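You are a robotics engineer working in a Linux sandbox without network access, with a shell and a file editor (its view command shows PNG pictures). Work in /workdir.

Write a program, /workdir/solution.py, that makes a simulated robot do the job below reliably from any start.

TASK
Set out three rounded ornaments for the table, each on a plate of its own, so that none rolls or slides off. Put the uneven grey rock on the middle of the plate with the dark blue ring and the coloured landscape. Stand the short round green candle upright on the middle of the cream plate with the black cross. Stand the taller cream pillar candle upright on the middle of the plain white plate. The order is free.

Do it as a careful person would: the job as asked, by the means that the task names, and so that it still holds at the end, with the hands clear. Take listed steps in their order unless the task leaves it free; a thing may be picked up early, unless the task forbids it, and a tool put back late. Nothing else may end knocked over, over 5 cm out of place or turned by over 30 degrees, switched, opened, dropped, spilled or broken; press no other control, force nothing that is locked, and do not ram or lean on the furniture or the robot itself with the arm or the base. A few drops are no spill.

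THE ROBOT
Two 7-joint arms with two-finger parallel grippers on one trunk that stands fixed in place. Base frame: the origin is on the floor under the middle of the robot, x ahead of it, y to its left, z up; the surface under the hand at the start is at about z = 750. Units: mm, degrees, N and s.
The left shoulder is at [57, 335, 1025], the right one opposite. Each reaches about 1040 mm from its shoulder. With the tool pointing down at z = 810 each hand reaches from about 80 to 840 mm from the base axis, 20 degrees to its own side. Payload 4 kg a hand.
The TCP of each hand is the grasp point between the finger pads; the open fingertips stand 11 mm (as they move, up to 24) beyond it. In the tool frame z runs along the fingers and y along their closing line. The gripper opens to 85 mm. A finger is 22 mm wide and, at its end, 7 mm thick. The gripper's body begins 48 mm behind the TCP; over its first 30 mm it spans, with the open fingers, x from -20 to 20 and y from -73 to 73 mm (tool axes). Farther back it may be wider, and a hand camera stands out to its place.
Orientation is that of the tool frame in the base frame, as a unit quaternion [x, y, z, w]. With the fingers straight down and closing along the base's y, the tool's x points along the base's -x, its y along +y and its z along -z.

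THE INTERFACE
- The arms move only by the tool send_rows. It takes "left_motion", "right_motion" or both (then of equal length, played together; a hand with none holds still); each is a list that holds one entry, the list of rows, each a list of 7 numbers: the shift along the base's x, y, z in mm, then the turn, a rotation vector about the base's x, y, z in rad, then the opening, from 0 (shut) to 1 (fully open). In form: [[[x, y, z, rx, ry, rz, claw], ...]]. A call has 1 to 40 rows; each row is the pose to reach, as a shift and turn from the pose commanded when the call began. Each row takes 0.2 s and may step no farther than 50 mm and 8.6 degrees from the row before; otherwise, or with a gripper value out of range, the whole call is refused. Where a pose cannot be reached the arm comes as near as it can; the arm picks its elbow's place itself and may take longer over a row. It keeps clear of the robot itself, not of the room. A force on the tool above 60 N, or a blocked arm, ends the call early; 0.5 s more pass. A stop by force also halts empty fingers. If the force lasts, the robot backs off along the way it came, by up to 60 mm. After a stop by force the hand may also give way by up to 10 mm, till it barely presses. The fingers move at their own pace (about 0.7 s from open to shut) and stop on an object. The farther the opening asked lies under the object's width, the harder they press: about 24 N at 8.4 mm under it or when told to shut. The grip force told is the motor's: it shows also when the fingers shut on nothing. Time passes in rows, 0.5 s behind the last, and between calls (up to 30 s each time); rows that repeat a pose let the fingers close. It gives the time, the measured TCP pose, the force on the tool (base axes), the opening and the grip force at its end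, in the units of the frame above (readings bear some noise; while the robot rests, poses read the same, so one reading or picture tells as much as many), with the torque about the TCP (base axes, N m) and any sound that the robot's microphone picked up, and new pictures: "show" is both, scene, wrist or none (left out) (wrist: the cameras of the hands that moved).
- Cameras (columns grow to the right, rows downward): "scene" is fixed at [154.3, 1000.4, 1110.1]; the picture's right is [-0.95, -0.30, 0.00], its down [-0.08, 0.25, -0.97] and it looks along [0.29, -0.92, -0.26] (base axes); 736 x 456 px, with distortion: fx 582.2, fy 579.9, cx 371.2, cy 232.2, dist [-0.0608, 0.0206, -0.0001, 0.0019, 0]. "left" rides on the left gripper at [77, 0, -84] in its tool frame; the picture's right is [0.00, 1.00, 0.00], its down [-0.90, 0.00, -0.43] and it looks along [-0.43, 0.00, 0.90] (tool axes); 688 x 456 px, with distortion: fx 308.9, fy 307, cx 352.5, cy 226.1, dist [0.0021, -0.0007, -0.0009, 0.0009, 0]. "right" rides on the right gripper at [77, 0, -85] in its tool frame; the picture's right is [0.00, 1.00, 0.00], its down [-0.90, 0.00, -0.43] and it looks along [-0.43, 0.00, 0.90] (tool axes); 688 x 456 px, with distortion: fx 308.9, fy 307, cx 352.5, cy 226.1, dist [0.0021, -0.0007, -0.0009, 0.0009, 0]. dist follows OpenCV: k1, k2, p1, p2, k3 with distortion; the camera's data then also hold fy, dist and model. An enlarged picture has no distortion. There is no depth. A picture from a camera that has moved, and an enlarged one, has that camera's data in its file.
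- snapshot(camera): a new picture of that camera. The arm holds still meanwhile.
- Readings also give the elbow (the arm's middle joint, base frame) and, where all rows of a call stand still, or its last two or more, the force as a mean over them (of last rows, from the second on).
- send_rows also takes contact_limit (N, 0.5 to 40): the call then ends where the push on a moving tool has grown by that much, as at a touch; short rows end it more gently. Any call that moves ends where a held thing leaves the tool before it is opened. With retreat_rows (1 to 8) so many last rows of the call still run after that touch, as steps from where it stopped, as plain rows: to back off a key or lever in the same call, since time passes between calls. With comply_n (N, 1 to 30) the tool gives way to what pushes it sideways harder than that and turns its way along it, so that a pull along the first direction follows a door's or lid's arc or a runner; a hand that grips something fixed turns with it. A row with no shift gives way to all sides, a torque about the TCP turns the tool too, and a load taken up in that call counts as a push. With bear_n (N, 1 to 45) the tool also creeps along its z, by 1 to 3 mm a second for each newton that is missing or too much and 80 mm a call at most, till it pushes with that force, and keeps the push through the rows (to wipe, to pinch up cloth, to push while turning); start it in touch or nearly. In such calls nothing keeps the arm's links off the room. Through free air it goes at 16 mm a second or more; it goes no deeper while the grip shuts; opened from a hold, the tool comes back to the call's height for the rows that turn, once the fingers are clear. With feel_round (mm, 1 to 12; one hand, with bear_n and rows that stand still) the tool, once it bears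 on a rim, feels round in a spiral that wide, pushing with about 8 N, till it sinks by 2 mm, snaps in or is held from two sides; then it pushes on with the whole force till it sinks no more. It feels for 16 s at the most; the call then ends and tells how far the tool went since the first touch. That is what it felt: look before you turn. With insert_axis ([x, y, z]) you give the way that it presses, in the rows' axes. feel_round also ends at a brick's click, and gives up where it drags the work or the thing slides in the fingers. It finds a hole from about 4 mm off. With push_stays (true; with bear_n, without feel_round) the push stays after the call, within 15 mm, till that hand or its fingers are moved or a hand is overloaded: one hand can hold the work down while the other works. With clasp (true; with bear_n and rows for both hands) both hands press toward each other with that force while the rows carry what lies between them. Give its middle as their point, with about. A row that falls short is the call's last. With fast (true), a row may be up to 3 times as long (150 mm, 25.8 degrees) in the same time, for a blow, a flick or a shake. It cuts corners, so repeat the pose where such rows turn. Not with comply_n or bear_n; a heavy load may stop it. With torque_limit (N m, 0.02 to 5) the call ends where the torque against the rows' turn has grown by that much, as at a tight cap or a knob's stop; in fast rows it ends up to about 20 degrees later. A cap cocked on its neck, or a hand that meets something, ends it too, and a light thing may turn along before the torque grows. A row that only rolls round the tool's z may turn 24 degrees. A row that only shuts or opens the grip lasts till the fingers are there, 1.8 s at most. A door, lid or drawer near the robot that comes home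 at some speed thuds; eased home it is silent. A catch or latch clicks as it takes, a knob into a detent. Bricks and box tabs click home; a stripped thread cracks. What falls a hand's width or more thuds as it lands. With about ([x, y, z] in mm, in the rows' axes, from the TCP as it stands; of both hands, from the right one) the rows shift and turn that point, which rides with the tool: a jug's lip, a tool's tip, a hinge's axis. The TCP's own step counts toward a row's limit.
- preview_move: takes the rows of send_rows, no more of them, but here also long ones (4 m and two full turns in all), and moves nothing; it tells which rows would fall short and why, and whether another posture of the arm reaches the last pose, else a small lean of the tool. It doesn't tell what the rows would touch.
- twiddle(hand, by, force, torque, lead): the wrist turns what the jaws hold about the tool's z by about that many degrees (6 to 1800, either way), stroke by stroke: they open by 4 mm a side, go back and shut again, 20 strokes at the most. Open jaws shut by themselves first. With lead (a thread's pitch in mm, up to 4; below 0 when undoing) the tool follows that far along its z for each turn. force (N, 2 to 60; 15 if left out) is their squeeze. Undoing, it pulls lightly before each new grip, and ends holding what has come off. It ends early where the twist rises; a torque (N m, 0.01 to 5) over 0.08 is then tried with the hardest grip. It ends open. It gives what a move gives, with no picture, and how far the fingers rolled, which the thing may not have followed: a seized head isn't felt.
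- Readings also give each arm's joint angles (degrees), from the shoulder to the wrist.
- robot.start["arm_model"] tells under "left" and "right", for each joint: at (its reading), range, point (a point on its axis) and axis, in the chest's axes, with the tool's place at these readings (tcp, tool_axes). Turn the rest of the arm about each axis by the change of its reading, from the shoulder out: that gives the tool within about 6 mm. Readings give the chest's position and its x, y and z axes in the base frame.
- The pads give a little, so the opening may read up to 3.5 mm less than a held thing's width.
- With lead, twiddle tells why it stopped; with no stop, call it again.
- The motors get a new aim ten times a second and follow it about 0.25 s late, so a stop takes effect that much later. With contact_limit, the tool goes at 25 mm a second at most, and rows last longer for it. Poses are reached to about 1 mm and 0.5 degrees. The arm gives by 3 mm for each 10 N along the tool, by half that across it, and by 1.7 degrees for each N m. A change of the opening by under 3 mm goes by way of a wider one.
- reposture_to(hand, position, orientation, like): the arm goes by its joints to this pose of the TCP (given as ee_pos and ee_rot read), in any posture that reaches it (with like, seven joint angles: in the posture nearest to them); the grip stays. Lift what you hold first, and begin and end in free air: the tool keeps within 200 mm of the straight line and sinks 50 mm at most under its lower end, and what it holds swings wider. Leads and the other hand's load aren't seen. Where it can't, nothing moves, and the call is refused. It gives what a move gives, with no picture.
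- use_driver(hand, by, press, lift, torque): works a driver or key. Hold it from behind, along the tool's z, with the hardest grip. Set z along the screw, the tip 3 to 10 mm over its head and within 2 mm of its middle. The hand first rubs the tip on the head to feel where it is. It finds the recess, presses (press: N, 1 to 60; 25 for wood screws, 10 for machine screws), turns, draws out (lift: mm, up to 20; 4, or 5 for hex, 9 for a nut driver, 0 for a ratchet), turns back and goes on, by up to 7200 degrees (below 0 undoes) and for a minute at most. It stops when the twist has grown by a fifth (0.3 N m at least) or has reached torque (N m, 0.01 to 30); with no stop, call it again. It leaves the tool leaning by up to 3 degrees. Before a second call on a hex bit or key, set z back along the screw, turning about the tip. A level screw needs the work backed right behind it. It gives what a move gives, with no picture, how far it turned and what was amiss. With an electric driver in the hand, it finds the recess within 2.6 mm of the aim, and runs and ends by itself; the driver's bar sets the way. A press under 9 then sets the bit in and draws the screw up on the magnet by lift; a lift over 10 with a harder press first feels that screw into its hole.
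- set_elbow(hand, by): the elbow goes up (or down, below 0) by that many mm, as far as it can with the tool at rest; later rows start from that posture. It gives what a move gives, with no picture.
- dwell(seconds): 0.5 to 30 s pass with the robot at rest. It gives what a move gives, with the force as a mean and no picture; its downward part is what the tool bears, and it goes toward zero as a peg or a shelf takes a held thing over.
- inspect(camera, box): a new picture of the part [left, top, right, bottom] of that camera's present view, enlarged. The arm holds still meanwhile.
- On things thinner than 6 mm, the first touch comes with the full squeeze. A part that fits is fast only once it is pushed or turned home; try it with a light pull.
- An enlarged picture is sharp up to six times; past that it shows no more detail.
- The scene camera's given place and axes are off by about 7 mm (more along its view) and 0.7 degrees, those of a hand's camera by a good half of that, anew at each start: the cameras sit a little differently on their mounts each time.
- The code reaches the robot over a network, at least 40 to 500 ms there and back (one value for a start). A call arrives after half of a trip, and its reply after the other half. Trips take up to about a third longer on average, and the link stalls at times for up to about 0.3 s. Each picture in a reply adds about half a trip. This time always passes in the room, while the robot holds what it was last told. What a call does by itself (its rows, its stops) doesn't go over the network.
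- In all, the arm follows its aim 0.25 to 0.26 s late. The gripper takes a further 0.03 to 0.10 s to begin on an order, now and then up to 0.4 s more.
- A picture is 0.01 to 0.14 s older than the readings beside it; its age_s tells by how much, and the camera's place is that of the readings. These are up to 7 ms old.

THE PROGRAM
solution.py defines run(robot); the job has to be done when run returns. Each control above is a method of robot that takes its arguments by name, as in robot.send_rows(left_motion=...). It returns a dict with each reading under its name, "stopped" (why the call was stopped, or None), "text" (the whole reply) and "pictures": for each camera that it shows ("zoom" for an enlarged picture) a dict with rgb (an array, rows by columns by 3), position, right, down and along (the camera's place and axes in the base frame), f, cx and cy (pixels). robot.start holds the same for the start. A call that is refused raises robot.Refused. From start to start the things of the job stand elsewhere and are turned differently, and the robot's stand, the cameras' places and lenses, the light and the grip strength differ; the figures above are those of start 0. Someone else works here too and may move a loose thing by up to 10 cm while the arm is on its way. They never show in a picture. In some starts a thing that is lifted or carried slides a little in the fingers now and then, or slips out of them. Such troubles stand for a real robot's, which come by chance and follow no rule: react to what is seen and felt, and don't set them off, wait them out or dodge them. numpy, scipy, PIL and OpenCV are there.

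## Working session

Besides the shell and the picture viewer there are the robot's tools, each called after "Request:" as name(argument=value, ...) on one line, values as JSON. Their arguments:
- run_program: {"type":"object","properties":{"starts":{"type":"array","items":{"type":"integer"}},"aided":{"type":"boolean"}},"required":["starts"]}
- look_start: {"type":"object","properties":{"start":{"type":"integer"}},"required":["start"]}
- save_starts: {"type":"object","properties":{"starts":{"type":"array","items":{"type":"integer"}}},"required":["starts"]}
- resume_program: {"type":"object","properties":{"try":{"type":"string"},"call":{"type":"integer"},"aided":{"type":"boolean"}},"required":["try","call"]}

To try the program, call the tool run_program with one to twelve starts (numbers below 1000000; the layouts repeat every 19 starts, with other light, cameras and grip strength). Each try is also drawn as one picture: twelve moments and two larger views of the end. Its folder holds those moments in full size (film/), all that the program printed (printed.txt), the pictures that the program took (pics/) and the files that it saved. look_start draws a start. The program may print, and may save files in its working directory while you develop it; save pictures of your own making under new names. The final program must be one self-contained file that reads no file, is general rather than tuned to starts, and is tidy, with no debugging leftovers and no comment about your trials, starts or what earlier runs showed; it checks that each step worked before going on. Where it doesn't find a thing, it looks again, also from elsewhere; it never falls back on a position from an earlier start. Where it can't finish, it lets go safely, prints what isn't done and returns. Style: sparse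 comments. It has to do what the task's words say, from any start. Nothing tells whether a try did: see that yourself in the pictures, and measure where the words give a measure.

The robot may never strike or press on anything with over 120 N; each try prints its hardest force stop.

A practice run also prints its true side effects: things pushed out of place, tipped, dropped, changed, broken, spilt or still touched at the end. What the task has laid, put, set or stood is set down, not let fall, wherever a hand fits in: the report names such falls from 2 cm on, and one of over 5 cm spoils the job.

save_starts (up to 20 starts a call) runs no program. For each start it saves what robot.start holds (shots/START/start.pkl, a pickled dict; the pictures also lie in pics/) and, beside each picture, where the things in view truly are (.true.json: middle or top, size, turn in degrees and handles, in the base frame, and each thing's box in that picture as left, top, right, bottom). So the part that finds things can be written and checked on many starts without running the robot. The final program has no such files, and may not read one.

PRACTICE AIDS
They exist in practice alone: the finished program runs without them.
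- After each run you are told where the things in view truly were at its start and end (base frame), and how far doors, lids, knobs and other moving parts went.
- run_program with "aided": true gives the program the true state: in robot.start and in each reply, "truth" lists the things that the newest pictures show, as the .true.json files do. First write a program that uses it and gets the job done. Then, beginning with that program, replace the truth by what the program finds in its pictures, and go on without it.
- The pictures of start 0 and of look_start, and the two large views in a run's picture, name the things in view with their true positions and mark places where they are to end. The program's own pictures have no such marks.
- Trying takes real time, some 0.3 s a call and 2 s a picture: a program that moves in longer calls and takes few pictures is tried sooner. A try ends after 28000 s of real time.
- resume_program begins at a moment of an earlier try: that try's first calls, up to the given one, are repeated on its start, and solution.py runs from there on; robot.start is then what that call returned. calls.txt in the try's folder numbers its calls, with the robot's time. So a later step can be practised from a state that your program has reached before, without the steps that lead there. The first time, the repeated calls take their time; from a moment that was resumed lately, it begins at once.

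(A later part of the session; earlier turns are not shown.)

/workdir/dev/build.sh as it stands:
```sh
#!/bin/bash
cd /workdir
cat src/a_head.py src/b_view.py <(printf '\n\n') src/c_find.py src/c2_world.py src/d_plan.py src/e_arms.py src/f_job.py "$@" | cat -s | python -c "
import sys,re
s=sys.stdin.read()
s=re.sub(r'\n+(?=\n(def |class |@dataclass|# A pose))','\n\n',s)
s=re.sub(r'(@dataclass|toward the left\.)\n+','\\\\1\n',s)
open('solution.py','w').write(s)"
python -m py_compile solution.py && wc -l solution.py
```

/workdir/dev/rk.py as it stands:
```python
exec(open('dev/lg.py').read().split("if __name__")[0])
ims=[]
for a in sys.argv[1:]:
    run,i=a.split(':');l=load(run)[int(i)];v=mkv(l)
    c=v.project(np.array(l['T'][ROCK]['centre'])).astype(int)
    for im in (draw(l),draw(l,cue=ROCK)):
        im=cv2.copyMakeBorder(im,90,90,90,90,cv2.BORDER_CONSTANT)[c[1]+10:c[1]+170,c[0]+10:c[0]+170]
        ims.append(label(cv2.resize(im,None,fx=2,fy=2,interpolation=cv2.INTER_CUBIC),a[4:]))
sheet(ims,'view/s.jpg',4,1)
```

View /workdir/runs/020_start205/film.png

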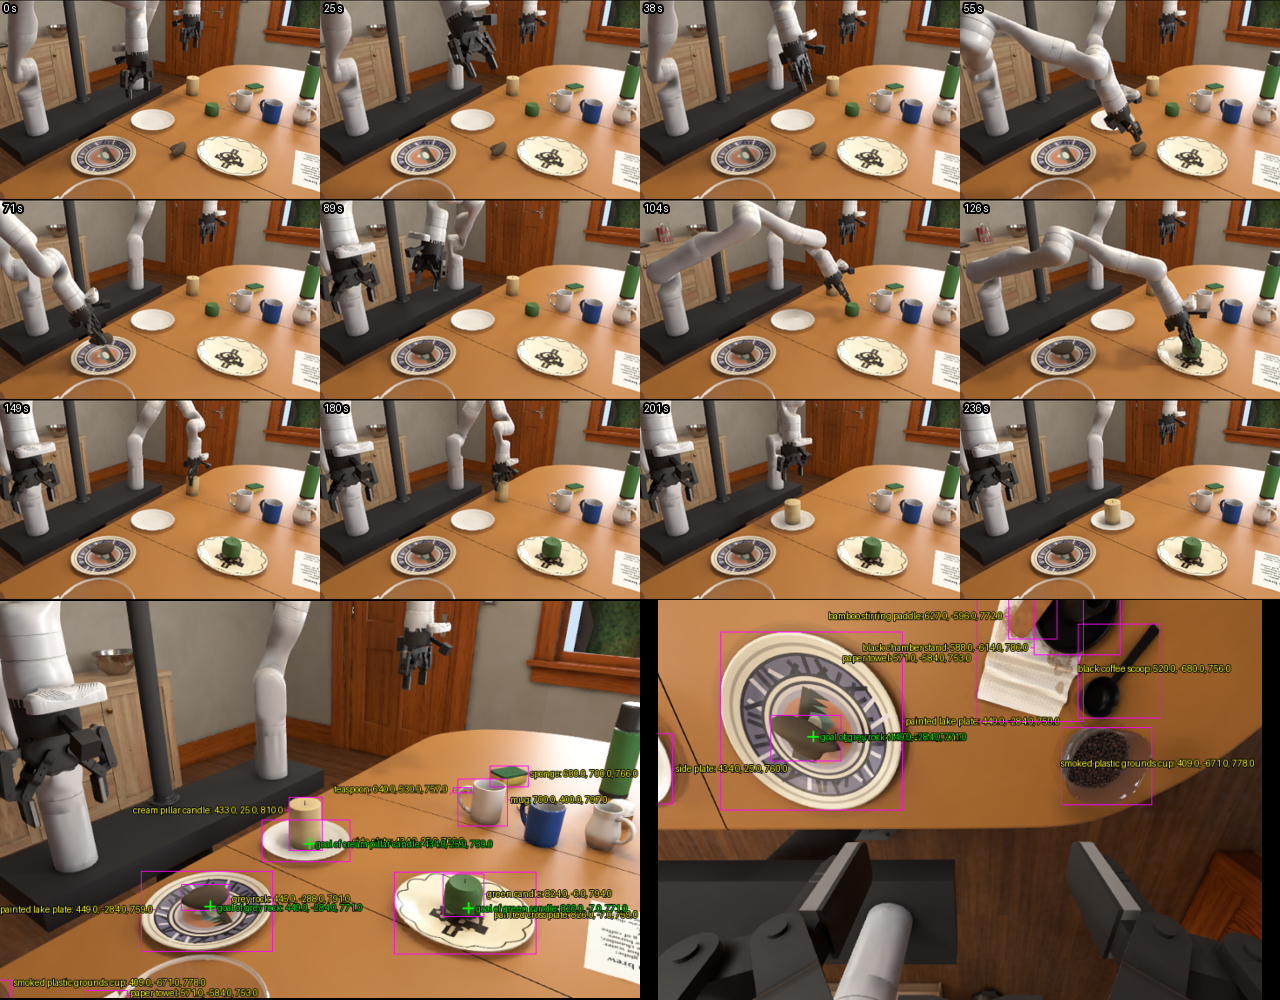

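Request:
run_program(starts=[210,211,212,213,214,215,216,217,218], aided=false)

```text
start 210: the program ran to its end; ended at 209 s after 117 calls; force stops 0; side effects: none; picture: runs/021_start210/film.png
truly, at the start (base frame, mm): grey rock middle [833.0, -403.0, 773.0], turned -121.0 degrees; painted lake plate middle [396.0, -190.0, 759.0], turned 2.0 degrees; green candle middle [729.0, 200.0, 776.0], turned 106.0 degrees; painted cross plate middle [717.0, -175.0, 759.0], turned 4.0 degrees; cream pillar candle middle [300.0, 498.0, 804.0], turned -168.0 degrees; side plate middle [402.0, 82.0, 760.0], turned -89.0 degrees; smoked plastic grounds cup middle [359.0, -671.0, 778.0], turned 172.0 degrees; mug middle [650.0, 400.0, 797.0], turned -160.0 degrees; black coffee scoop middle [470.0, -680.0, 756.0], turned 142.0 degrees; black chamber stand middle [538.0, -614.0, 786.0], turned 180.0 degrees; paper towel middle [521.0, -584.0, 753.0], its own corners [[638.0, -554.0, 752.0], [442.0, -505.0, 760.0], [410.0, -615.0, 751.0], [614.0, -665.0, 751.0]], 93% lying open; bamboo stirring paddle middle [577.0, -596.0, 772.0], turned 142.0 degrees; mug middle [800.0, 380.0, 797.0], turned 150.0 degrees; teaspoon middle [590.0, 530.0, 757.0], turned -10.0 degrees
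truly, at the end (base frame, mm): grey rock middle [394.0, -203.0, 791.0], turned -79.0 degrees; painted lake plate middle [396.0, -190.0, 759.0], turned 2.0 degrees; green candle middle [718.0, -174.0, 794.0], turned 97.0 degrees; painted cross plate middle [717.0, -175.0, 759.0], turned 4.0 degrees; cream pillar candle middle [402.0, 82.0, 810.0], turned -178.0 degrees; side plate middle [402.0, 82.0, 760.0], turned -89.0 degrees; bamboo stirring paddle middle [577.0, -596.0, 772.0], turned 142.0 degrees; black chamber stand middle [538.0, -614.0, 786.0], turned 180.0 degrees; paper towel middle [521.0, -584.0, 753.0], its own corners [[638.0, -554.0, 752.0], [442.0, -505.0, 760.0], [410.0, -615.0, 751.0], [614.0, -665.0, 751.0]], 93% lying open; black coffee scoop middle [470.0, -680.0, 756.0], turned 142.0 degrees; teaspoon middle [590.0, 530.0, 757.0], turned -10.0 degrees; smoked plastic grounds cup middle [359.0, -671.0, 778.0], turned 172.0 degrees; mug middle [650.0, 400.0, 797.0], turned -160.0 degrees; igniter button middle [687.0, -547.0, 795.0], slid to -0.0 (shut 0.0, open 4.0); gas knob middle [698.0, -478.0, 789.0], turned to 0.0 degrees (shut 0.0, open 120.0); butane burner middle [693.0, -515.0, 792.0], turned 171.0 degrees
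truly, parts that move: igniter button slides from 0 (shut) to 4 (open) mm: -0 at the start, -0 to -0 on the way, -0 at the end; gas knob turns from 0 (shut) to 120 (open) degrees: 0 at the start, 0 to 0 on the way, 0 at the end
The green candle: stopped in row 6 (left hand): the held thing left the tool; the commanded pose is now the measured one.
The grey rock stands on the landscape plate.
The green candle stands on the cross plate.
The cream pillar candle stands on the white plate.

start 211: the program ran to its end; ended at 179 s after 102 calls; force stops 0; side effects: none; picture: runs/021_start211/film.png
truly, at the start (base frame, mm): grey rock middle [920.0, -356.0, 773.0], turned -25.0 degrees; painted lake plate middle [493.0, -349.0, 759.0], turned 108.0 degrees; green candle middle [780.0, 168.0, 776.0], turned -18.0 degrees; painted cross plate middle [760.0, -50.0, 759.0], turned 180.0 degrees; cream pillar candle middle [464.0, 359.0, 804.0], turned 147.0 degrees; side plate middle [494.0, 18.0, 760.0], turned 161.0 degrees; smoked plastic grounds cup middle [409.0, -721.0, 778.0], turned 172.0 degrees; black coffee scoop middle [520.0, -730.0, 756.0], turned 142.0 degrees; black chamber stand middle [588.0, -664.0, 786.0], turned 180.0 degrees; paper towel middle [571.0, -634.0, 753.0], its own corners [[688.0, -604.0, 752.0], [492.0, -555.0, 760.0], [460.0, -665.0, 751.0], [664.0, -715.0, 751.0]], 93% lying open; bamboo stirring paddle middle [627.0, -646.0, 772.0], turned 142.0 degrees; mug middle [700.0, 350.0, 797.0], turned -160.0 degrees; igniter button middle [737.0, -598.0, 795.0], slid to -0.0 (shut 0.0, open 4.0); teaspoon middle [640.0, 480.0, 757.0], turned -10.0 degrees
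truly, at the end (base frame, mm): grey rock middle [493.0, -348.0, 791.0], turned 57.0 degrees; painted lake plate middle [493.0, -349.0, 759.0], turned 108.0 degrees; green candle middle [758.0, -49.0, 794.0], turned -33.0 degrees; painted cross plate middle [760.0, -50.0, 759.0], turned 180.0 degrees; cream pillar candle middle [491.0, 20.0, 810.0], turned 107.0 degrees; side plate middle [494.0, 18.0, 760.0], turned 161.0 degrees; paper towel middle [571.0, -634.0, 753.0], its own corners [[688.0, -604.0, 752.0], [492.0, -555.0, 760.0], [460.0, -665.0, 751.0], [664.0, -715.0, 751.0]], 93% lying open; black chamber stand middle [588.0, -664.0, 786.0], turned 180.0 degrees; bamboo stirring paddle middle [627.0, -646.0, 772.0], turned 142.0 degrees; teaspoon middle [640.0, 480.0, 757.0], turned -10.0 degrees; smoked plastic grounds cup middle [409.0, -721.0, 778.0], turned 172.0 degrees; black coffee scoop middle [520.0, -730.0, 756.0], turned 142.0 degrees; mug middle [700.0, 350.0, 797.0], turned -160.0 degrees; gas knob middle [748.0, -528.0, 789.0], turned to 0.0 degrees (shut 0.0, open 120.0); butane burner middle [743.0, -565.0, 792.0], turned 171.0 degrees
truly, parts that move: igniter button slides from 0 (shut) to 4 (open) mm: -0 at the start, -0 to -0 on the way, -0 at the end; gas knob turns from 0 (shut) to 120 (open) degrees: 0 at the start, 0 to 0 on the way, 0 at the end
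The grey rock stands on the landscape plate.
The green candle stands on the cross plate.
The cream pillar candle stands on the white plate.

start 212: the program ran to its end; ended at 184 s after 109 calls; force stops 0; side effects: none; picture: runs/021_start212/film.png
truly, at the start (base frame, mm): grey rock middle [712.0, -282.0, 773.0], turned -122.0 degrees; painted lake plate middle [427.0, -245.0, 759.0], turned -14.0 degrees; green candle middle [843.0, 178.0, 776.0], turned -136.0 degrees; painted cross plate middle [770.0, -45.0, 759.0], turned 86.0 degrees; cream pillar candle middle [474.0, 391.0, 804.0], turned -25.0 degrees; side plate middle [413.0, 45.0, 760.0], turned 166.0 degrees; smoked plastic grounds cup middle [359.0, -721.0, 778.0], turned 172.0 degrees; black coffee scoop middle [470.0, -730.0, 756.0], turned 142.0 degrees; paper towel middle [521.0, -633.0, 753.0], its own corners [[638.0, -604.0, 752.0], [442.0, -555.0, 760.0], [411.0, -665.0, 751.0], [614.0, -715.0, 751.0]], 93% lying open; black chamber stand middle [538.0, -664.0, 786.0], turned -180.0 degrees; bamboo stirring paddle middle [577.0, -646.0, 772.0], turned 142.0 degrees; mug middle [650.0, 350.0, 797.0], turned -160.0 degrees
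truly, at the end (base frame, mm): grey rock middle [426.0, -247.0, 791.0], turned -106.0 degrees; painted lake plate middle [427.0, -245.0, 759.0], turned -14.0 degrees; green candle middle [769.0, -43.0, 794.0], turned -153.0 degrees; painted cross plate middle [770.0, -45.0, 759.0], turned 85.0 degrees; cream pillar candle middle [413.0, 45.0, 810.0], turned -55.0 degrees; side plate middle [413.0, 45.0, 760.0], turned 166.0 degrees; bamboo stirring paddle middle [577.0, -646.0, 772.0], turned 142.0 degrees; paper towel middle [521.0, -633.0, 753.0], its own corners [[638.0, -604.0, 752.0], [442.0, -555.0, 760.0], [411.0, -665.0, 751.0], [614.0, -715.0, 751.0]], 93% lying open; black chamber stand middle [538.0, -664.0, 786.0], turned -180.0 degrees; mug middle [650.0, 350.0, 797.0], turned -160.0 degrees; gas knob middle [699.0, -528.0, 789.0], turned to 0.0 degrees (shut 0.0, open 120.0); black coffee scoop middle [470.0, -730.0, 756.0], turned 142.0 degrees; smoked plastic grounds cup middle [359.0, -721.0, 778.0], turned 172.0 degrees; butane burner middle [693.0, -565.0, 792.0], turned 171.0 degrees; glass brewing chamber middle [839.0, -696.0, 979.0], turned 174.0 degrees
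truly, parts that move: gas knob turns from 0 (shut) to 120 (open) degrees: 0 at the start, 0 to 0 on the way, 0 at the end; igniter button slides from 0 (shut) to 4 (open) mm: -0 at the start, -0 to -0 on the way, -0 at the end
The grey rock stands on the landscape plate.
The green candle stands on the cross plate.
The cream pillar candle stands on the white plate.

start 213: the program ran to its end; ended at 186 s after 104 calls; force stops 0; side effects: none; picture: runs/021_start213/film.png
truly, at the start (base frame, mm): grey rock middle [778.0, -333.0, 773.0], turned -109.0 degrees; painted lake plate middle [427.0, -230.0, 759.0], turned 138.0 degrees; green candle middle [721.0, 170.0, 776.0], turned 16.0 degrees; painted cross plate middle [856.0, -42.0, 759.0], turned 165.0 degrees; cream pillar candle middle [432.0, 560.0, 804.0], turned -45.0 degrees; side plate middle [507.0, 82.0, 760.0], turned 99.0 degrees; smoked plastic grounds cup middle [409.0, -671.0, 778.0], turned 172.0 degrees; black coffee scoop middle [520.0, -680.0, 756.0], turned 142.0 degrees; mug middle [700.0, 400.0, 797.0], turned -160.0 degrees; paper towel middle [571.0, -584.0, 753.0], its own corners [[688.0, -554.0, 752.0], [492.0, -505.0, 760.0], [460.0, -615.0, 751.0], [664.0, -665.0, 751.0]], 93% lying open; black chamber stand middle [588.0, -614.0, 786.0], turned 180.0 degrees; bamboo stirring paddle middle [627.0, -596.0, 772.0], turned 142.0 degrees; teaspoon middle [640.0, 530.0, 757.0], turned -10.0 degrees
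truly, at the end (base frame, mm): grey rock middle [426.0, -231.0, 791.0], turned -118.0 degrees; painted lake plate middle [427.0, -230.0, 759.0], turned 138.0 degrees; green candle middle [854.0, -43.0, 794.0], turned -1.0 degrees; painted cross plate middle [856.0, -42.0, 759.0], turned 165.0 degrees; cream pillar candle middle [507.0, 83.0, 810.0], turned -45.0 degrees; side plate middle [507.0, 82.0, 760.0], turned 99.0 degrees; paper towel middle [571.0, -584.0, 753.0], its own corners [[688.0, -554.0, 752.0], [492.0, -505.0, 760.0], [460.0, -615.0, 751.0], [664.0, -665.0, 751.0]], 93% lying open; smoked plastic grounds cup middle [409.0, -671.0, 778.0], turned 172.0 degrees; black chamber stand middle [588.0, -614.0, 786.0], turned 180.0 degrees; bamboo stirring paddle middle [627.0, -596.0, 772.0], turned 142.0 degrees; black coffee scoop middle [520.0, -680.0, 756.0], turned 142.0 degrees; teaspoon middle [640.0, 530.0, 757.0], turned -10.0 degrees; mug middle [700.0, 400.0, 797.0], turned -160.0 degrees; igniter button middle [737.0, -548.0, 795.0], slid to -0.0 (shut 0.0, open 4.0); gas knob middle [748.0, -478.0, 789.0], turned to 0.0 degrees (shut 0.0, open 120.0); butane burner middle [743.0, -515.0, 792.0], turned 171.0 degrees
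truly, parts that move: gas knob turns from 0 (shut) to 120 (open) degrees: 0 at the start, 0 to 0 on the way, 0 at the end; igniter button slides from 0 (shut) to 4 (open) mm: -0 at the start, -0 to -0 on the way, -0 at the end
The grey rock stands on the landscape plate.
The green candle stands on the cross plate.
The cream pillar candle stands on the white plate.

start 214: the program ran to its end; ended at 214 s after 103 calls; force stops 0; side effects: none; picture: runs/021_start214/film.png
truly, at the start (base frame, mm): grey rock middle [760.0, -364.0, 773.0], turned -62.0 degrees; painted lake plate middle [356.0, -337.0, 759.0], turned 129.0 degrees; green candle middle [777.0, 147.0, 776.0], turned 122.0 degrees; painted cross plate middle [790.0, -129.0, 759.0], turned 2.0 degrees; cream pillar candle middle [488.0, 276.0, 804.0], turned 48.0 degrees; side plate middle [422.0, 56.0, 760.0], turned 160.0 degrees; mug middle [650.0, 350.0, 797.0], turned -160.0 degrees
truly, at the end (base frame, mm): grey rock middle [355.0, -335.0, 791.0], turned 47.0 degrees; painted lake plate middle [356.0, -337.0, 759.0], turned 129.0 degrees; green candle middle [789.0, -129.0, 794.0], turned 104.0 degrees; painted cross plate middle [790.0, -129.0, 759.0], turned 2.0 degrees; cream pillar candle middle [422.0, 55.0, 810.0], turned 18.0 degrees; side plate middle [422.0, 56.0, 760.0], turned 160.0 degrees; bamboo stirring paddle middle [577.0, -646.0, 772.0], turned 142.0 degrees; paper towel middle [521.0, -634.0, 753.0], its own corners [[638.0, -604.0, 752.0], [442.0, -555.0, 760.0], [410.0, -665.0, 751.0], [614.0, -715.0, 751.0]], 93% lying open; teaspoon middle [590.0, 480.0, 757.0], turned -10.0 degrees; black chamber stand middle [538.0, -664.0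, 786.0], turned 180.0 degrees; gas knob middle [698.0, -528.0, 789.0], turned to 0.0 degrees (shut 0.0, open 120.0); mug middle [650.0, 350.0, 797.0], turned -160.0 degrees; igniter button middle [687.0, -597.0, 795.0], slid to -0.0 (shut 0.0, open 4.0); black coffee scoop middle [470.0, -730.0, 756.0], turned 142.0 degrees; smoked plastic grounds cup middle [359.0, -721.0, 778.0], turned 172.0 degrees; sponge middle [630.0, 650.0, 766.0]
truly, parts that move: gas knob turns from 0 (shut) to 120 (open) degrees: 0 at the start, 0 to 0 on the way, 0 at the end; igniter button slides from 0 (shut) to 4 (open) mm: -0 at the start, -0 to -0 on the way, -0 at the end
The grey rock stands on the landscape plate.
The green candle stands on the cross plate.
The cream pillar candle stands on the white plate.

start 215: the program ran to its end; ended at 254 s after 123 calls; force stops 0; side effects: none; picture: runs/021_start215/film.png
truly, at the start (base frame, mm): grey rock middle [893.0, -477.0, 773.0], turned -73.0 degrees; painted lake plate middle [482.0, -332.0, 759.0], turned 173.0 degrees; green candle middle [917.0, 137.0, 776.0], turned 52.0 degrees; painted cross plate middle [902.0, -230.0, 759.0], turned 105.0 degrees; cream pillar candle middle [418.0, 223.0, 804.0], turned -147.0 degrees; side plate middle [490.0, 15.0, 760.0], turned 23.0 degrees; smoked plastic grounds cup middle [409.0, -721.0, 778.0], turned 172.0 degrees; black coffee scoop middle [520.0, -730.0, 756.0], turned 142.0 degrees
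truly, at the end (base frame, mm): grey rock middle [483.0, -336.0, 791.0], turned -71.0 degrees; painted lake plate middle [482.0, -332.0, 759.0], turned 173.0 degrees; green candle middle [901.0, -231.0, 794.0], turned 22.0 degrees; painted cross plate middle [902.0, -230.0, 759.0], turned 105.0 degrees; cream pillar candle middle [488.0, 16.0, 810.0], turned -167.0 degrees; side plate middle [490.0, 15.0, 760.0], turned 23.0 degrees; paper towel middle [571.0, -634.0, 753.0], its own corners [[688.0, -604.0, 752.0], [492.0, -555.0, 760.0], [460.0, -665.0, 751.0], [664.0, -715.0, 751.0]], 93% lying open; black chamber stand middle [588.0, -664.0, 786.0], turned 180.0 degrees; bamboo stirring paddle middle [627.0, -646.0, 772.0], turned 142.0 degrees; teaspoon middle [640.0, 480.0, 757.0], turned -10.0 degrees; smoked plastic grounds cup middle [409.0, -721.0, 778.0], turned 172.0 degrees; black coffee scoop middle [520.0, -730.0, 756.0], turned 142.0 degrees; mug middle [700.0, 350.0, 797.0], turned -160.0 degrees; gas knob middle [748.0, -528.0, 789.0], turned to 0.0 degrees (shut 0.0, open 120.0); butane burner middle [743.0, -565.0, 792.0], turned 171.0 degrees
truly, parts that move: gas knob turns from 0 (shut) to 120 (open) degrees: 0 at the start, 0 to 0 on the way, 0 at the end; igniter button slides from 0 (shut) to 4 (open) mm: -0 at the start, -0 to -0 on the way, -0 at the end
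The grey rock stands on the landscape plate.
The green candle stands on the cross plate.
The cream pillar candle stands on the white plate.

start 216: the program ran to its end; ended at 176 s after 101 calls; force stops 0; side effects: none; picture: runs/021_start216/film.png
truly, at the start (base frame, mm): grey rock middle [681.0, -233.0, 773.0], turned 107.0 degrees; painted lake plate middle [431.0, -242.0, 759.0], turned -78.0 degrees; green candle middle [722.0, 187.0, 776.0], turned 6.0 degrees; painted cross plate middle [710.0, 0.0, 759.0], turned -180.0 degrees; cream pillar candle middle [327.0, 427.0, 804.0], turned -97.0 degrees; side plate middle [313.0, 87.0, 760.0], turned 180.0 degrees; smoked plastic grounds cup middle [359.0, -671.0, 778.0], turned 172.0 degrees; mug middle [650.0, 400.0, 797.0], turned -160.0 degrees; black coffee scoop middle [470.0, -680.0, 756.0], turned 142.0 degrees; black chamber stand middle [538.0, -614.0, 786.0], turned -180.0 degrees; paper towel middle [521.0, -583.0, 753.0], its own corners [[638.0, -554.0, 752.0], [442.0, -505.0, 760.0], [411.0, -615.0, 751.0], [614.0, -665.0, 751.0]], 93% lying open; bamboo stirring paddle middle [577.0, -596.0, 772.0], turned 142.0 degrees; teaspoon middle [590.0, 530.0, 757.0], turned -10.0 degrees; mug middle [800.0, 380.0, 797.0], turned 150.0 degrees
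truly, at the end (base frame, mm): grey rock middle [431.0, -241.0, 791.0], turned 30.0 degrees; painted lake plate middle [431.0, -242.0, 759.0], turned -78.0 degrees; green candle middle [711.0, 1.0, 794.0], turned 19.0 degrees; painted cross plate middle [710.0, 0.0, 759.0], turned 180.0 degrees; cream pillar candle middle [313.0, 89.0, 810.0], turned -146.0 degrees; side plate middle [313.0, 87.0, 760.0], turned 179.0 degrees; bamboo stirring paddle middle [577.0, -596.0, 772.0], turned 142.0 degrees; black chamber stand middle [538.0, -614.0, 786.0], turned -180.0 degrees; paper towel middle [521.0, -583.0, 753.0], its own corners [[638.0, -554.0, 752.0], [442.0, -505.0, 760.0], [411.0, -615.0, 751.0], [614.0, -665.0, 751.0]], 93% lying open; black coffee scoop middle [470.0, -680.0, 756.0], turned 142.0 degrees; teaspoon middle [590.0, 530.0, 757.0], turned -10.0 degrees; smoked plastic grounds cup middle [359.0, -671.0, 778.0], turned 172.0 degrees; mug middle [650.0, 400.0, 797.0], turned -160.0 degrees; gas knob middle [699.0, -478.0, 789.0], turned to 0.0 degrees (shut 0.0, open 120.0); butane burner middle [693.0, -515.0, 792.0], turned 171.0 degrees; glass brewing chamber middle [839.0, -646.0, 979.0], turned 174.0 degrees
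truly, parts that move: gas knob turns from 0 (shut) to 120 (open) degrees: 0 at the start, 0 to 0 on the way, 0 at the end; igniter button slides from 0 (shut) to 4 (open) mm: -0 at the start, -0 to -0 on the way, -0 at the end
The grey rock stands on the landscape plate.
The green candle stands on the cross plate.
The cream pillar candle stands on the white plate.

start 217: the program ran to its end; ended at 182 s after 101 calls; force stops 0; side effects: none; picture: runs/021_start217/film.png
truly, at the start (base frame, mm): grey rock middle [837.0, -388.0, 773.0], turned -63.0 degrees; painted lake plate middle [468.0, -346.0, 759.0], turned -174.0 degrees; green candle middle [732.0, 206.0, 776.0], turned -59.0 degrees; painted cross plate middle [790.0, -82.0, 759.0], turned -36.0 degrees; cream pillar candle middle [407.0, 444.0, 804.0], turned 49.0 degrees; side plate middle [423.0, 83.0, 760.0], turned -135.0 degrees; smoked plastic grounds cup middle [409.0, -721.0, 778.0], turned 172.0 degrees; mug middle [700.0, 350.0, 797.0], turned -160.0 degrees; black coffee scoop middle [520.0, -730.0, 756.0], turned 142.0 degrees; paper towel middle [571.0, -633.0, 753.0], its own corners [[688.0, -604.0, 752.0], [492.0, -555.0, 760.0], [461.0, -665.0, 751.0], [664.0, -715.0, 751.0]], 93% lying open; black chamber stand middle [588.0, -664.0, 786.0], turned -180.0 degrees; teaspoon middle [640.0, 480.0, 757.0], turned -10.0 degrees; bamboo stirring paddle middle [627.0, -646.0, 772.0], turned 142.0 degrees
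truly, at the end (base frame, mm): grey rock middle [470.0, -346.0, 791.0], turned -50.0 degrees; painted lake plate middle [468.0, -346.0, 759.0], turned -174.0 degrees; green candle middle [791.0, -83.0, 794.0], turned -62.0 degrees; painted cross plate middle [790.0, -82.0, 759.0], turned -36.0 degrees; cream pillar candle middle [423.0, 84.0, 810.0], turned -3.0 degrees; side plate middle [423.0, 83.0, 760.0], turned -135.0 degrees; paper towel middle [571.0, -633.0, 753.0], its own corners [[688.0, -604.0, 752.0], [492.0, -555.0, 760.0], [461.0, -665.0, 751.0], [664.0, -715.0, 751.0]], 93% lying open; black chamber stand middle [588.0, -664.0, 786.0], turned -180.0 degrees; bamboo stirring paddle middle [627.0, -646.0, 772.0], turned 142.0 degrees; teaspoon middle [640.0, 480.0, 757.0], turned -10.0 degrees; smoked plastic grounds cup middle [409.0, -721.0, 778.0], turned 172.0 degrees; black coffee scoop middle [520.0, -730.0, 756.0], turned 142.0 degrees; mug middle [700.0, 350.0, 797.0], turned -160.0 degrees; gas knob middle [749.0, -528.0, 789.0], turned to 0.0 degrees (shut 0.0, open 120.0); igniter button middle [738.0, -597.0, 795.0], slid to -0.0 (shut 0.0, open 4.0); sponge middle [680.0, 650.0, 766.0]
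truly, parts that move: gas knob turns from 0 (shut) to 120 (open) degrees: 0 at the start, 0 to 0 on the way, 0 at the end; igniter button slides from 0 (shut) to 4 (open) mm: -0 at the start, -0 to -0 on the way, -0 at the end
The grey rock stands on the landscape plate.
The green candle stands on the cross plate.
The cream pillar candle stands on the white plate.

start 218: the program ran to its end; ended at 235 s after 120 calls; force stops 0; side effects: none; picture: runs/021_start218/film.png
truly, at the start (base frame, mm): grey rock middle [690.0, -357.0, 773.0], turned -36.0 degrees; painted lake plate middle [421.0, -349.0, 759.0], turned 108.0 degrees; green candle middle [567.0, 209.0, 776.0], turned 17.0 degrees; painted cross plate middle [855.0, 56.0, 759.0], turned 95.0 degrees; cream pillar candle middle [385.0, 316.0, 804.0], turned -30.0 degrees; side plate middle [376.0, 39.0, 760.0], turned 178.0 degrees; smoked plastic grounds cup middle [409.0, -721.0, 778.0], turned 172.0 degrees; black coffee scoop middle [520.0, -730.0, 756.0], turned 142.0 degrees; black chamber stand middle [588.0, -664.0, 786.0], turned 180.0 degrees; paper towel middle [571.0, -634.0, 753.0], its own corners [[688.0, -604.0, 752.0], [492.0, -555.0, 760.0], [460.0, -665.0, 751.0], [664.0, -715.0, 751.0]], 93% lying open; bamboo stirring paddle middle [627.0, -646.0, 772.0], turned 142.0 degrees; mug middle [700.0, 350.0, 797.0], turned -160.0 degrees; teaspoon middle [640.0, 480.0, 757.0], turned -10.0 degrees; igniter button middle [737.0, -598.0, 795.0], slid to -0.0 (shut 0.0, open 4.0); butane burner middle [743.0, -565.0, 792.0], turned 171.0 degrees; mug middle [850.0, 330.0, 797.0], turned 150.0 degrees
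truly, at the end (base frame, mm): grey rock middle [424.0, -348.0, 791.0], turned 13.0 degrees; painted lake plate middle [421.0, -349.0, 759.0], turned 108.0 degrees; green candle middle [856.0, 56.0, 794.0], turned 11.0 degrees; painted cross plate middle [855.0, 56.0, 759.0], turned 95.0 degrees; cream pillar candle middle [375.0, 40.0, 810.0], turned -68.0 degrees; side plate middle [376.0, 39.0, 760.0], turned 178.0 degrees; paper towel middle [571.0, -634.0, 753.0], its own corners [[688.0, -604.0, 752.0], [492.0, -555.0, 760.0], [460.0, -665.0, 751.0], [664.0, -715.0, 751.0]], 93% lying open; black chamber stand middle [588.0, -664.0, 786.0], turned 180.0 degrees; bamboo stirring paddle middle [627.0, -646.0, 772.0], turned 142.0 degrees; smoked plastic grounds cup middle [409.0, -721.0, 778.0], turned 172.0 degrees; teaspoon middle [640.0, 480.0, 757.0], turned -10.0 degrees; black coffee scoop middle [520.0, -730.0, 756.0], turned 142.0 degrees; mug middle [700.0, 350.0, 797.0], turned -160.0 degrees; gas knob middle [748.0, -528.0, 789.0], turned to 0.0 degrees (shut 0.0, open 120.0); sponge middle [680.0, 650.0, 766.0]; butane burner middle [743.0, -565.0, 792.0], turned 171.0 degrees
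truly, parts that move: igniter button slides from 0 (shut) to 4 (open) mm: -0 at the start, -0 to -0 on the way, -0 at the end; gas knob turns from 0 (shut) to 120 (open) degrees: 0 at the start, 0 to 0 on the way, 0 at the end
The cream pillar candle: stopped in row 6 (left hand): the held thing left the tool; the commanded pose is now the measured one.
The grey rock stands on the landscape plate.
The green candle stands on the cross plate.
The cream pillar candle stands on the white plate.
```

```bash
cd /workdir && ls runs/020_start205/pics | head -40 | tr '\n' ' '; dev/build.sh dev/tail_dev.py
```

```text
000_left.json 000_left.png 000_right.json 000_right.png 000_scene.json 000_scene.png 002_left.json 002_left.png 003_right.json 003_right.png 006_left.json 006_left.png 007_right.json 007_right.png 009_left.json 009_left.png 010_right.json 010_right.png 013_left.json 013_left.png 014_right.json 014_right.png 019_right.json 019_right.png 024_right.json 024_right.png 029_right.json 029_right.png 034_right.json 034_right.png 039_right.json 039_right.png 044_right.json 044_right.png 048_right.json 048_right.png 055_right.json 055_right.png 059_right.json 059_right.png 1100 solution.py
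```

Request:
run_program(starts=[205,210], aided=true)

```text
start 205: the program ran to its end; ended at 215 s after 131 calls; force stops 0; side effects: none; picture: runs/022_start205/film.png
truly, at the start (base frame, mm): grey rock middle [654.0, -108.0, 773.0], turned -88.0 degrees; painted lake plate middle [449.0, -284.0, 759.0], turned 156.0 degrees; green candle middle [612.0, 266.0, 776.0], turned -124.0 degrees; painted cross plate middle [826.0, -7.0, 759.0], turned -177.0 degrees; cream pillar candle middle [405.0, 429.0, 804.0], turned -18.0 degrees; side plate middle [434.0, 25.0, 760.0], turned 63.0 degrees; mug middle [700.0, 400.0, 797.0], turned -160.0 degrees; gas knob middle [748.0, -478.0, 789.0], turned to 0.0 degrees (shut 0.0, open 120.0)
truly, at the end (base frame, mm): grey rock middle [449.0, -284.0, 791.0], turned -112.0 degrees; painted lake plate middle [449.0, -284.0, 759.0], turned 156.0 degrees; green candle middle [825.0, -9.0, 794.0], turned -148.0 degrees; painted cross plate middle [826.0, -7.0, 759.0], turned -177.0 degrees; cream pillar candle middle [434.0, 25.0, 810.0], turned -68.0 degrees; side plate middle [434.0, 25.0, 760.0], turned 63.0 degrees; smoked plastic grounds cup middle [409.0, -671.0, 778.0], turned 172.0 degrees; paper towel middle [571.0, -584.0, 753.0], its own corners [[688.0, -554.0, 752.0], [492.0, -505.0, 760.0], [460.0, -615.0, 751.0], [664.0, -665.0, 751.0]], 93% lying open; black chamber stand middle [588.0, -614.0, 786.0], turned 180.0 degrees; bamboo stirring paddle middle [627.0, -596.0, 772.0], turned 142.0 degrees; black coffee scoop middle [520.0, -680.0, 756.0], turned 142.0 degrees; teaspoon middle [640.0, 530.0, 757.0], turned -10.0 degrees; mug middle [700.0, 400.0, 797.0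], turned -160.0 degrees; sponge middle [680.0, 700.0, 766.0]
truly, parts that move: gas knob turns from 0 (shut) to 120 (open) degrees: 0 at the start, 0 to 0 on the way, 0 at the end; igniter button slides from 0 (shut) to 4 (open) mm: -0 at the start, -0 to -0 on the way, -0 at the end
The grey rock: it was not seen under the hand.
The grey rock: it was not seen under the hand.
The cream pillar candle: stopped in row 6 (left hand): the held thing left the tool; the commanded pose is now

start 210: the program ran to its end; ended at 189 s after 104 calls; force stops 0; side effects: none; picture: runs/022_start210/film.png
truly, at the start (base frame, mm): grey rock middle [833.0, -403.0, 773.0], turned -121.0 degrees; painted lake plate middle [396.0, -190.0, 759.0], turned 2.0 degrees; green candle middle [729.0, 200.0, 776.0], turned 106.0 degrees; painted cross plate middle [717.0, -175.0, 759.0], turned 4.0 degrees; cream pillar candle middle [300.0, 498.0, 804.0], turned -168.0 degrees; side plate middle [402.0, 82.0, 760.0], turned -89.0 degrees; smoked plastic grounds cup middle [359.0, -671.0, 778.0], turned 172.0 degrees; mug middle [650.0, 400.0, 797.0], turned -160.0 degrees; black coffee scoop middle [470.0, -680.0, 756.0], turned 142.0 degrees; black chamber stand middle [538.0, -614.0, 786.0], turned 180.0 degrees; paper towel middle [521.0, -584.0, 753.0], its own corners [[638.0, -554.0, 752.0], [442.0, -505.0, 760.0], [410.0, -615.0, 751.0], [614.0, -665.0, 751.0]], 93% lying open; bamboo stirring paddle middle [577.0, -596.0, 772.0], turned 142.0 degrees; mug middle [800.0, 380.0, 797.0], turned 150.0 degrees; teaspoon middle [590.0, 530.0, 757.0], turned -10.0 degrees
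truly, at the end (base frame, mm): grey rock middle [395.0, -203.0, 791.0], turned -79.0 degrees; painted lake plate middle [396.0, -190.0, 759.0], turned 2.0 degrees; green candle middle [718.0, -176.0, 794.0], turned 79.0 degrees; painted cross plate middle [717.0, -175.0, 759.0], turned 4.0 degrees; cream pillar candle middle [403.0, 82.0, 810.0], turned -171.0 degrees; side plate middle [402.0, 82.0, 760.0], turned -89.0 degrees; bamboo stirring paddle middle [577.0, -596.0, 772.0], turned 142.0 degrees; black chamber stand middle [538.0, -614.0, 786.0], turned 180.0 degrees; paper towel middle [521.0, -584.0, 753.0], its own corners [[638.0, -554.0, 752.0], [442.0, -505.0, 760.0], [410.0, -615.0, 751.0], [614.0, -665.0, 751.0]], 93% lying open; black coffee scoop middle [470.0, -680.0, 756.0], turned 142.0 degrees; teaspoon middle [590.0, 530.0, 757.0], turned -10.0 degrees; smoked plastic grounds cup middle [359.0, -671.0, 778.0], turned 172.0 degrees; mug middle [650.0, 400.0, 797.0], turned -160.0 degrees; igniter button middle [687.0, -547.0, 795.0], slid to -0.0 (shut 0.0, open 4.0); gas knob middle [698.0, -478.0, 789.0], turned to 0.0 degrees (shut 0.0, open 120.0); butane burner middle [693.0, -515.0, 792.0], turned 171.0 degrees
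truly, parts that move: igniter button slides from 0 (shut) to 4 (open) mm: -0 at the start, -0 to -0 on the way, -0 at the end; gas knob turns from 0 (shut) to 120 (open) degrees: 0 at the start, 0 to 0 on the way, 0 at the end
```

```bash
cd /workdir && cp dev/final_v3.py solution.py; for s in 205 210; do echo == $s; grep -E "grey rock|landscape|lower|grip" runs/022_start$s/notes.txt | head -19 | cut -c1-165; done; python -W ignore dev/rk.py 022_start205:9 022_start205:11 022_start205:13 022_start210:8 022_start210:9 022_start210:10 022_start210:12 022_start210:13
```

```text
== 205
[16] search grey rock [ 652.6 -115.4  773.5] yaw 75 rise 90 m 0.71 s 1.00 ERR 7.5 true yaw -88.0 tilt 0 views 0
[16] search landscape plate [ 449.7 -283.4  759. ] yaw 0 rise 90 m 1.00 s 1.00 ERR 1.0 true yaw 156.0 tilt 0 views 3
[29] see 8 grey rock [ 655.5 -108.9  773.5] yaw 78 rise 90 m 0.82 s 1.00 ERR 1.7 true yaw -88.0 tilt 0
[29] plan grey rock landscape plate right 33 [ 655. -109.  777.   78.    0.    0.] [ 450. -283.  795.   52.    0.    0.] 0.2s
[35] see 9 grey rock MISSED {'name': 'grey rock', 'centre': [654.0, -108.0, 773.0], 'size': [87.0, 46.0, 47.0], 'yaw': -88.0, 'tilt': 0, 'foot_top_z': [750.0, 797.0]
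[35] PRINT The grey rock: it was not seen under the hand.
[40] see 10 grey rock [ 655.6 -109.6  773.5] yaw 78 rise 90 m 0.81 s 1.00 ERR 2.2 true yaw -88.0 tilt 0
[40] plan grey rock landscape plate right 42 [ 656. -109.  778.   78.  -10.    0.] [ 450. -283.  796.   67.  -10.    0.] 0.2s
[46] see 11 grey rock MISSED {'name': 'grey rock', 'centre': [654.0, -108.0, 773.0], 'size': [87.0, 46.0, 47.0], 'yaw': -88.0, 'tilt': 0, 'foot_top_z': [750.0, 797.0
[46] PRINT The grey rock: it was not seen under the hand.
[52] see 12 grey rock [ 655.6 -109.1  773.5] yaw 78 rise 90 m 0.81 s 1.00 ERR 2.0 true yaw -88.0 tilt 0
[52] plan grey rock landscape plate right 47 [ 655. -112.  779.   78.   25.    0.] [ 448. -285.  797.   52.   25.    0.] 0.2s
[57] see 13 grey rock [ 655.7 -108.3  773.5] yaw 78 rise 90 m 0.83 s 1.00 ERR 1.7 true yaw -88.0 tilt 0
[65] grip right 0 38.5 [-16.6, 67.9, -55.7, 76.9, 39.3, 44.6, 42.6]
[72] see 15 landscape plate [ 448.4 -284.3  759. ] yaw 0 rise 90 m 1.00 s 0.53 ERR 0.7 true yaw 156.0 tilt 0
[78] lower True [ 0.9  0.3  0.2 -0.  -0.4 -0.1] 38.5
[78] see 16 landscape plate [ 448.6 -284.2  759. ] yaw 0 rise 90 m 1.00 s 0.53 ERR 0.4 true yaw 156.0 tilt 0
[80] grip right 85 85.3 [-41.5, 41.1, -41.9, 130.2, 40.7, 5.9, 22.1]
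[92] see 17 landscape plate [ 449.8 -284.6  759. ] yaw 0 rise 90 m 1.00 s 1.00 ERR 0.9 true yaw 156.0 tilt 0
== 210
[22] search grey rock [ 834.3 -402.2  773.5] yaw 47 rise 90 m 0.84 s 1.00 ERR 1.5 true yaw -121.0 tilt 0 views 0
[22] search landscape plate [ 397.3 -189.3  759. ] yaw 0 rise 90 m 1.00 s 1.00 ERR 1.4 true yaw 2.0 tilt 0 views 2
[34] see 8 grey rock [ 833.8 -403.3  773.5] yaw 45 rise 90 m 0.84 s 1.00 ERR 0.9 true yaw -121.0 tilt 0
[34] plan grey rock landscape plate right 45 [ 832. -405.  779.   45.   25.    0.] [ 397. -192.  797.   83.   25.    0.] 0.1s
[39] see 9 grey rock [ 833.4 -404.4  773.5] yaw 43 rise 90 m 0.83 s 1.00 ERR 1.4 true yaw -121.0 tilt 0
[46] grip right 0 38.6 [-18.8, 73.2, -19.4, 35.5, -3.2, 59.3, 61.1]
[57] see 11 landscape plate [ 396.  -191.6  759. ] yaw 0 rise 90 m 1.00 s 0.50 ERR 1.6 true yaw 2.0 tilt 0
[62] lower True [ 0.4  0.1  5.4  0.1 -0.1  0.1] 38.2
[62] see 12 landscape plate [ 396.1 -191.7  759. ] yaw 0 rise 90 m 1.00 s 0.51 ERR 1.7 true yaw 2.0 tilt 0
[64] grip right 85 85.3 [-27.9, 39.4, -39.8, 129.1, -2.0, 13.6, 80.9]
[76] see 13 landscape plate [ 397.1 -189.9  759. ] yaw 0 rise 90 m 1.00 s 1.00 ERR 1.1 true yaw 2.0 tilt 0
[76] see 13 grey rock [ 397.5 -202.3  791.5] yaw 88 rise 90 m 0.80 s 1.00 ERR 2.6 true yaw -79.0 tilt 0
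[90] grip left 0 67.1 [-2.2, 54.9, -23.9, 83.2, 46.6, 25.1, -36.4]
[105] lower True [ 0.2 -0.8  1.9  0.2  0.1 -0.1] 67.1
[107] grip left 85 85.2 [28.8, 74.6, -37.6, 34.3, 43.1, 53.3, -14.2]
[136] grip left 0 72.0 [-52.5, 28.9, -34.1, 126.0, 35.2, 42.7, 16.7]
[152] lower True [-0.  -0.2  4.4  0.   0.3  0.2] 70.9
[153] grip left 85 85.4 [10.9, 43.9, -40.8, 96.6, 29.4, 61.5, -26.7]
[173] see 26 landscape plate [ 396.3 -189.5  759. ] yaw 0 rise 90 m 1.00 s 1.00 ERR 0.6 true yaw 2.0 tilt 0
```

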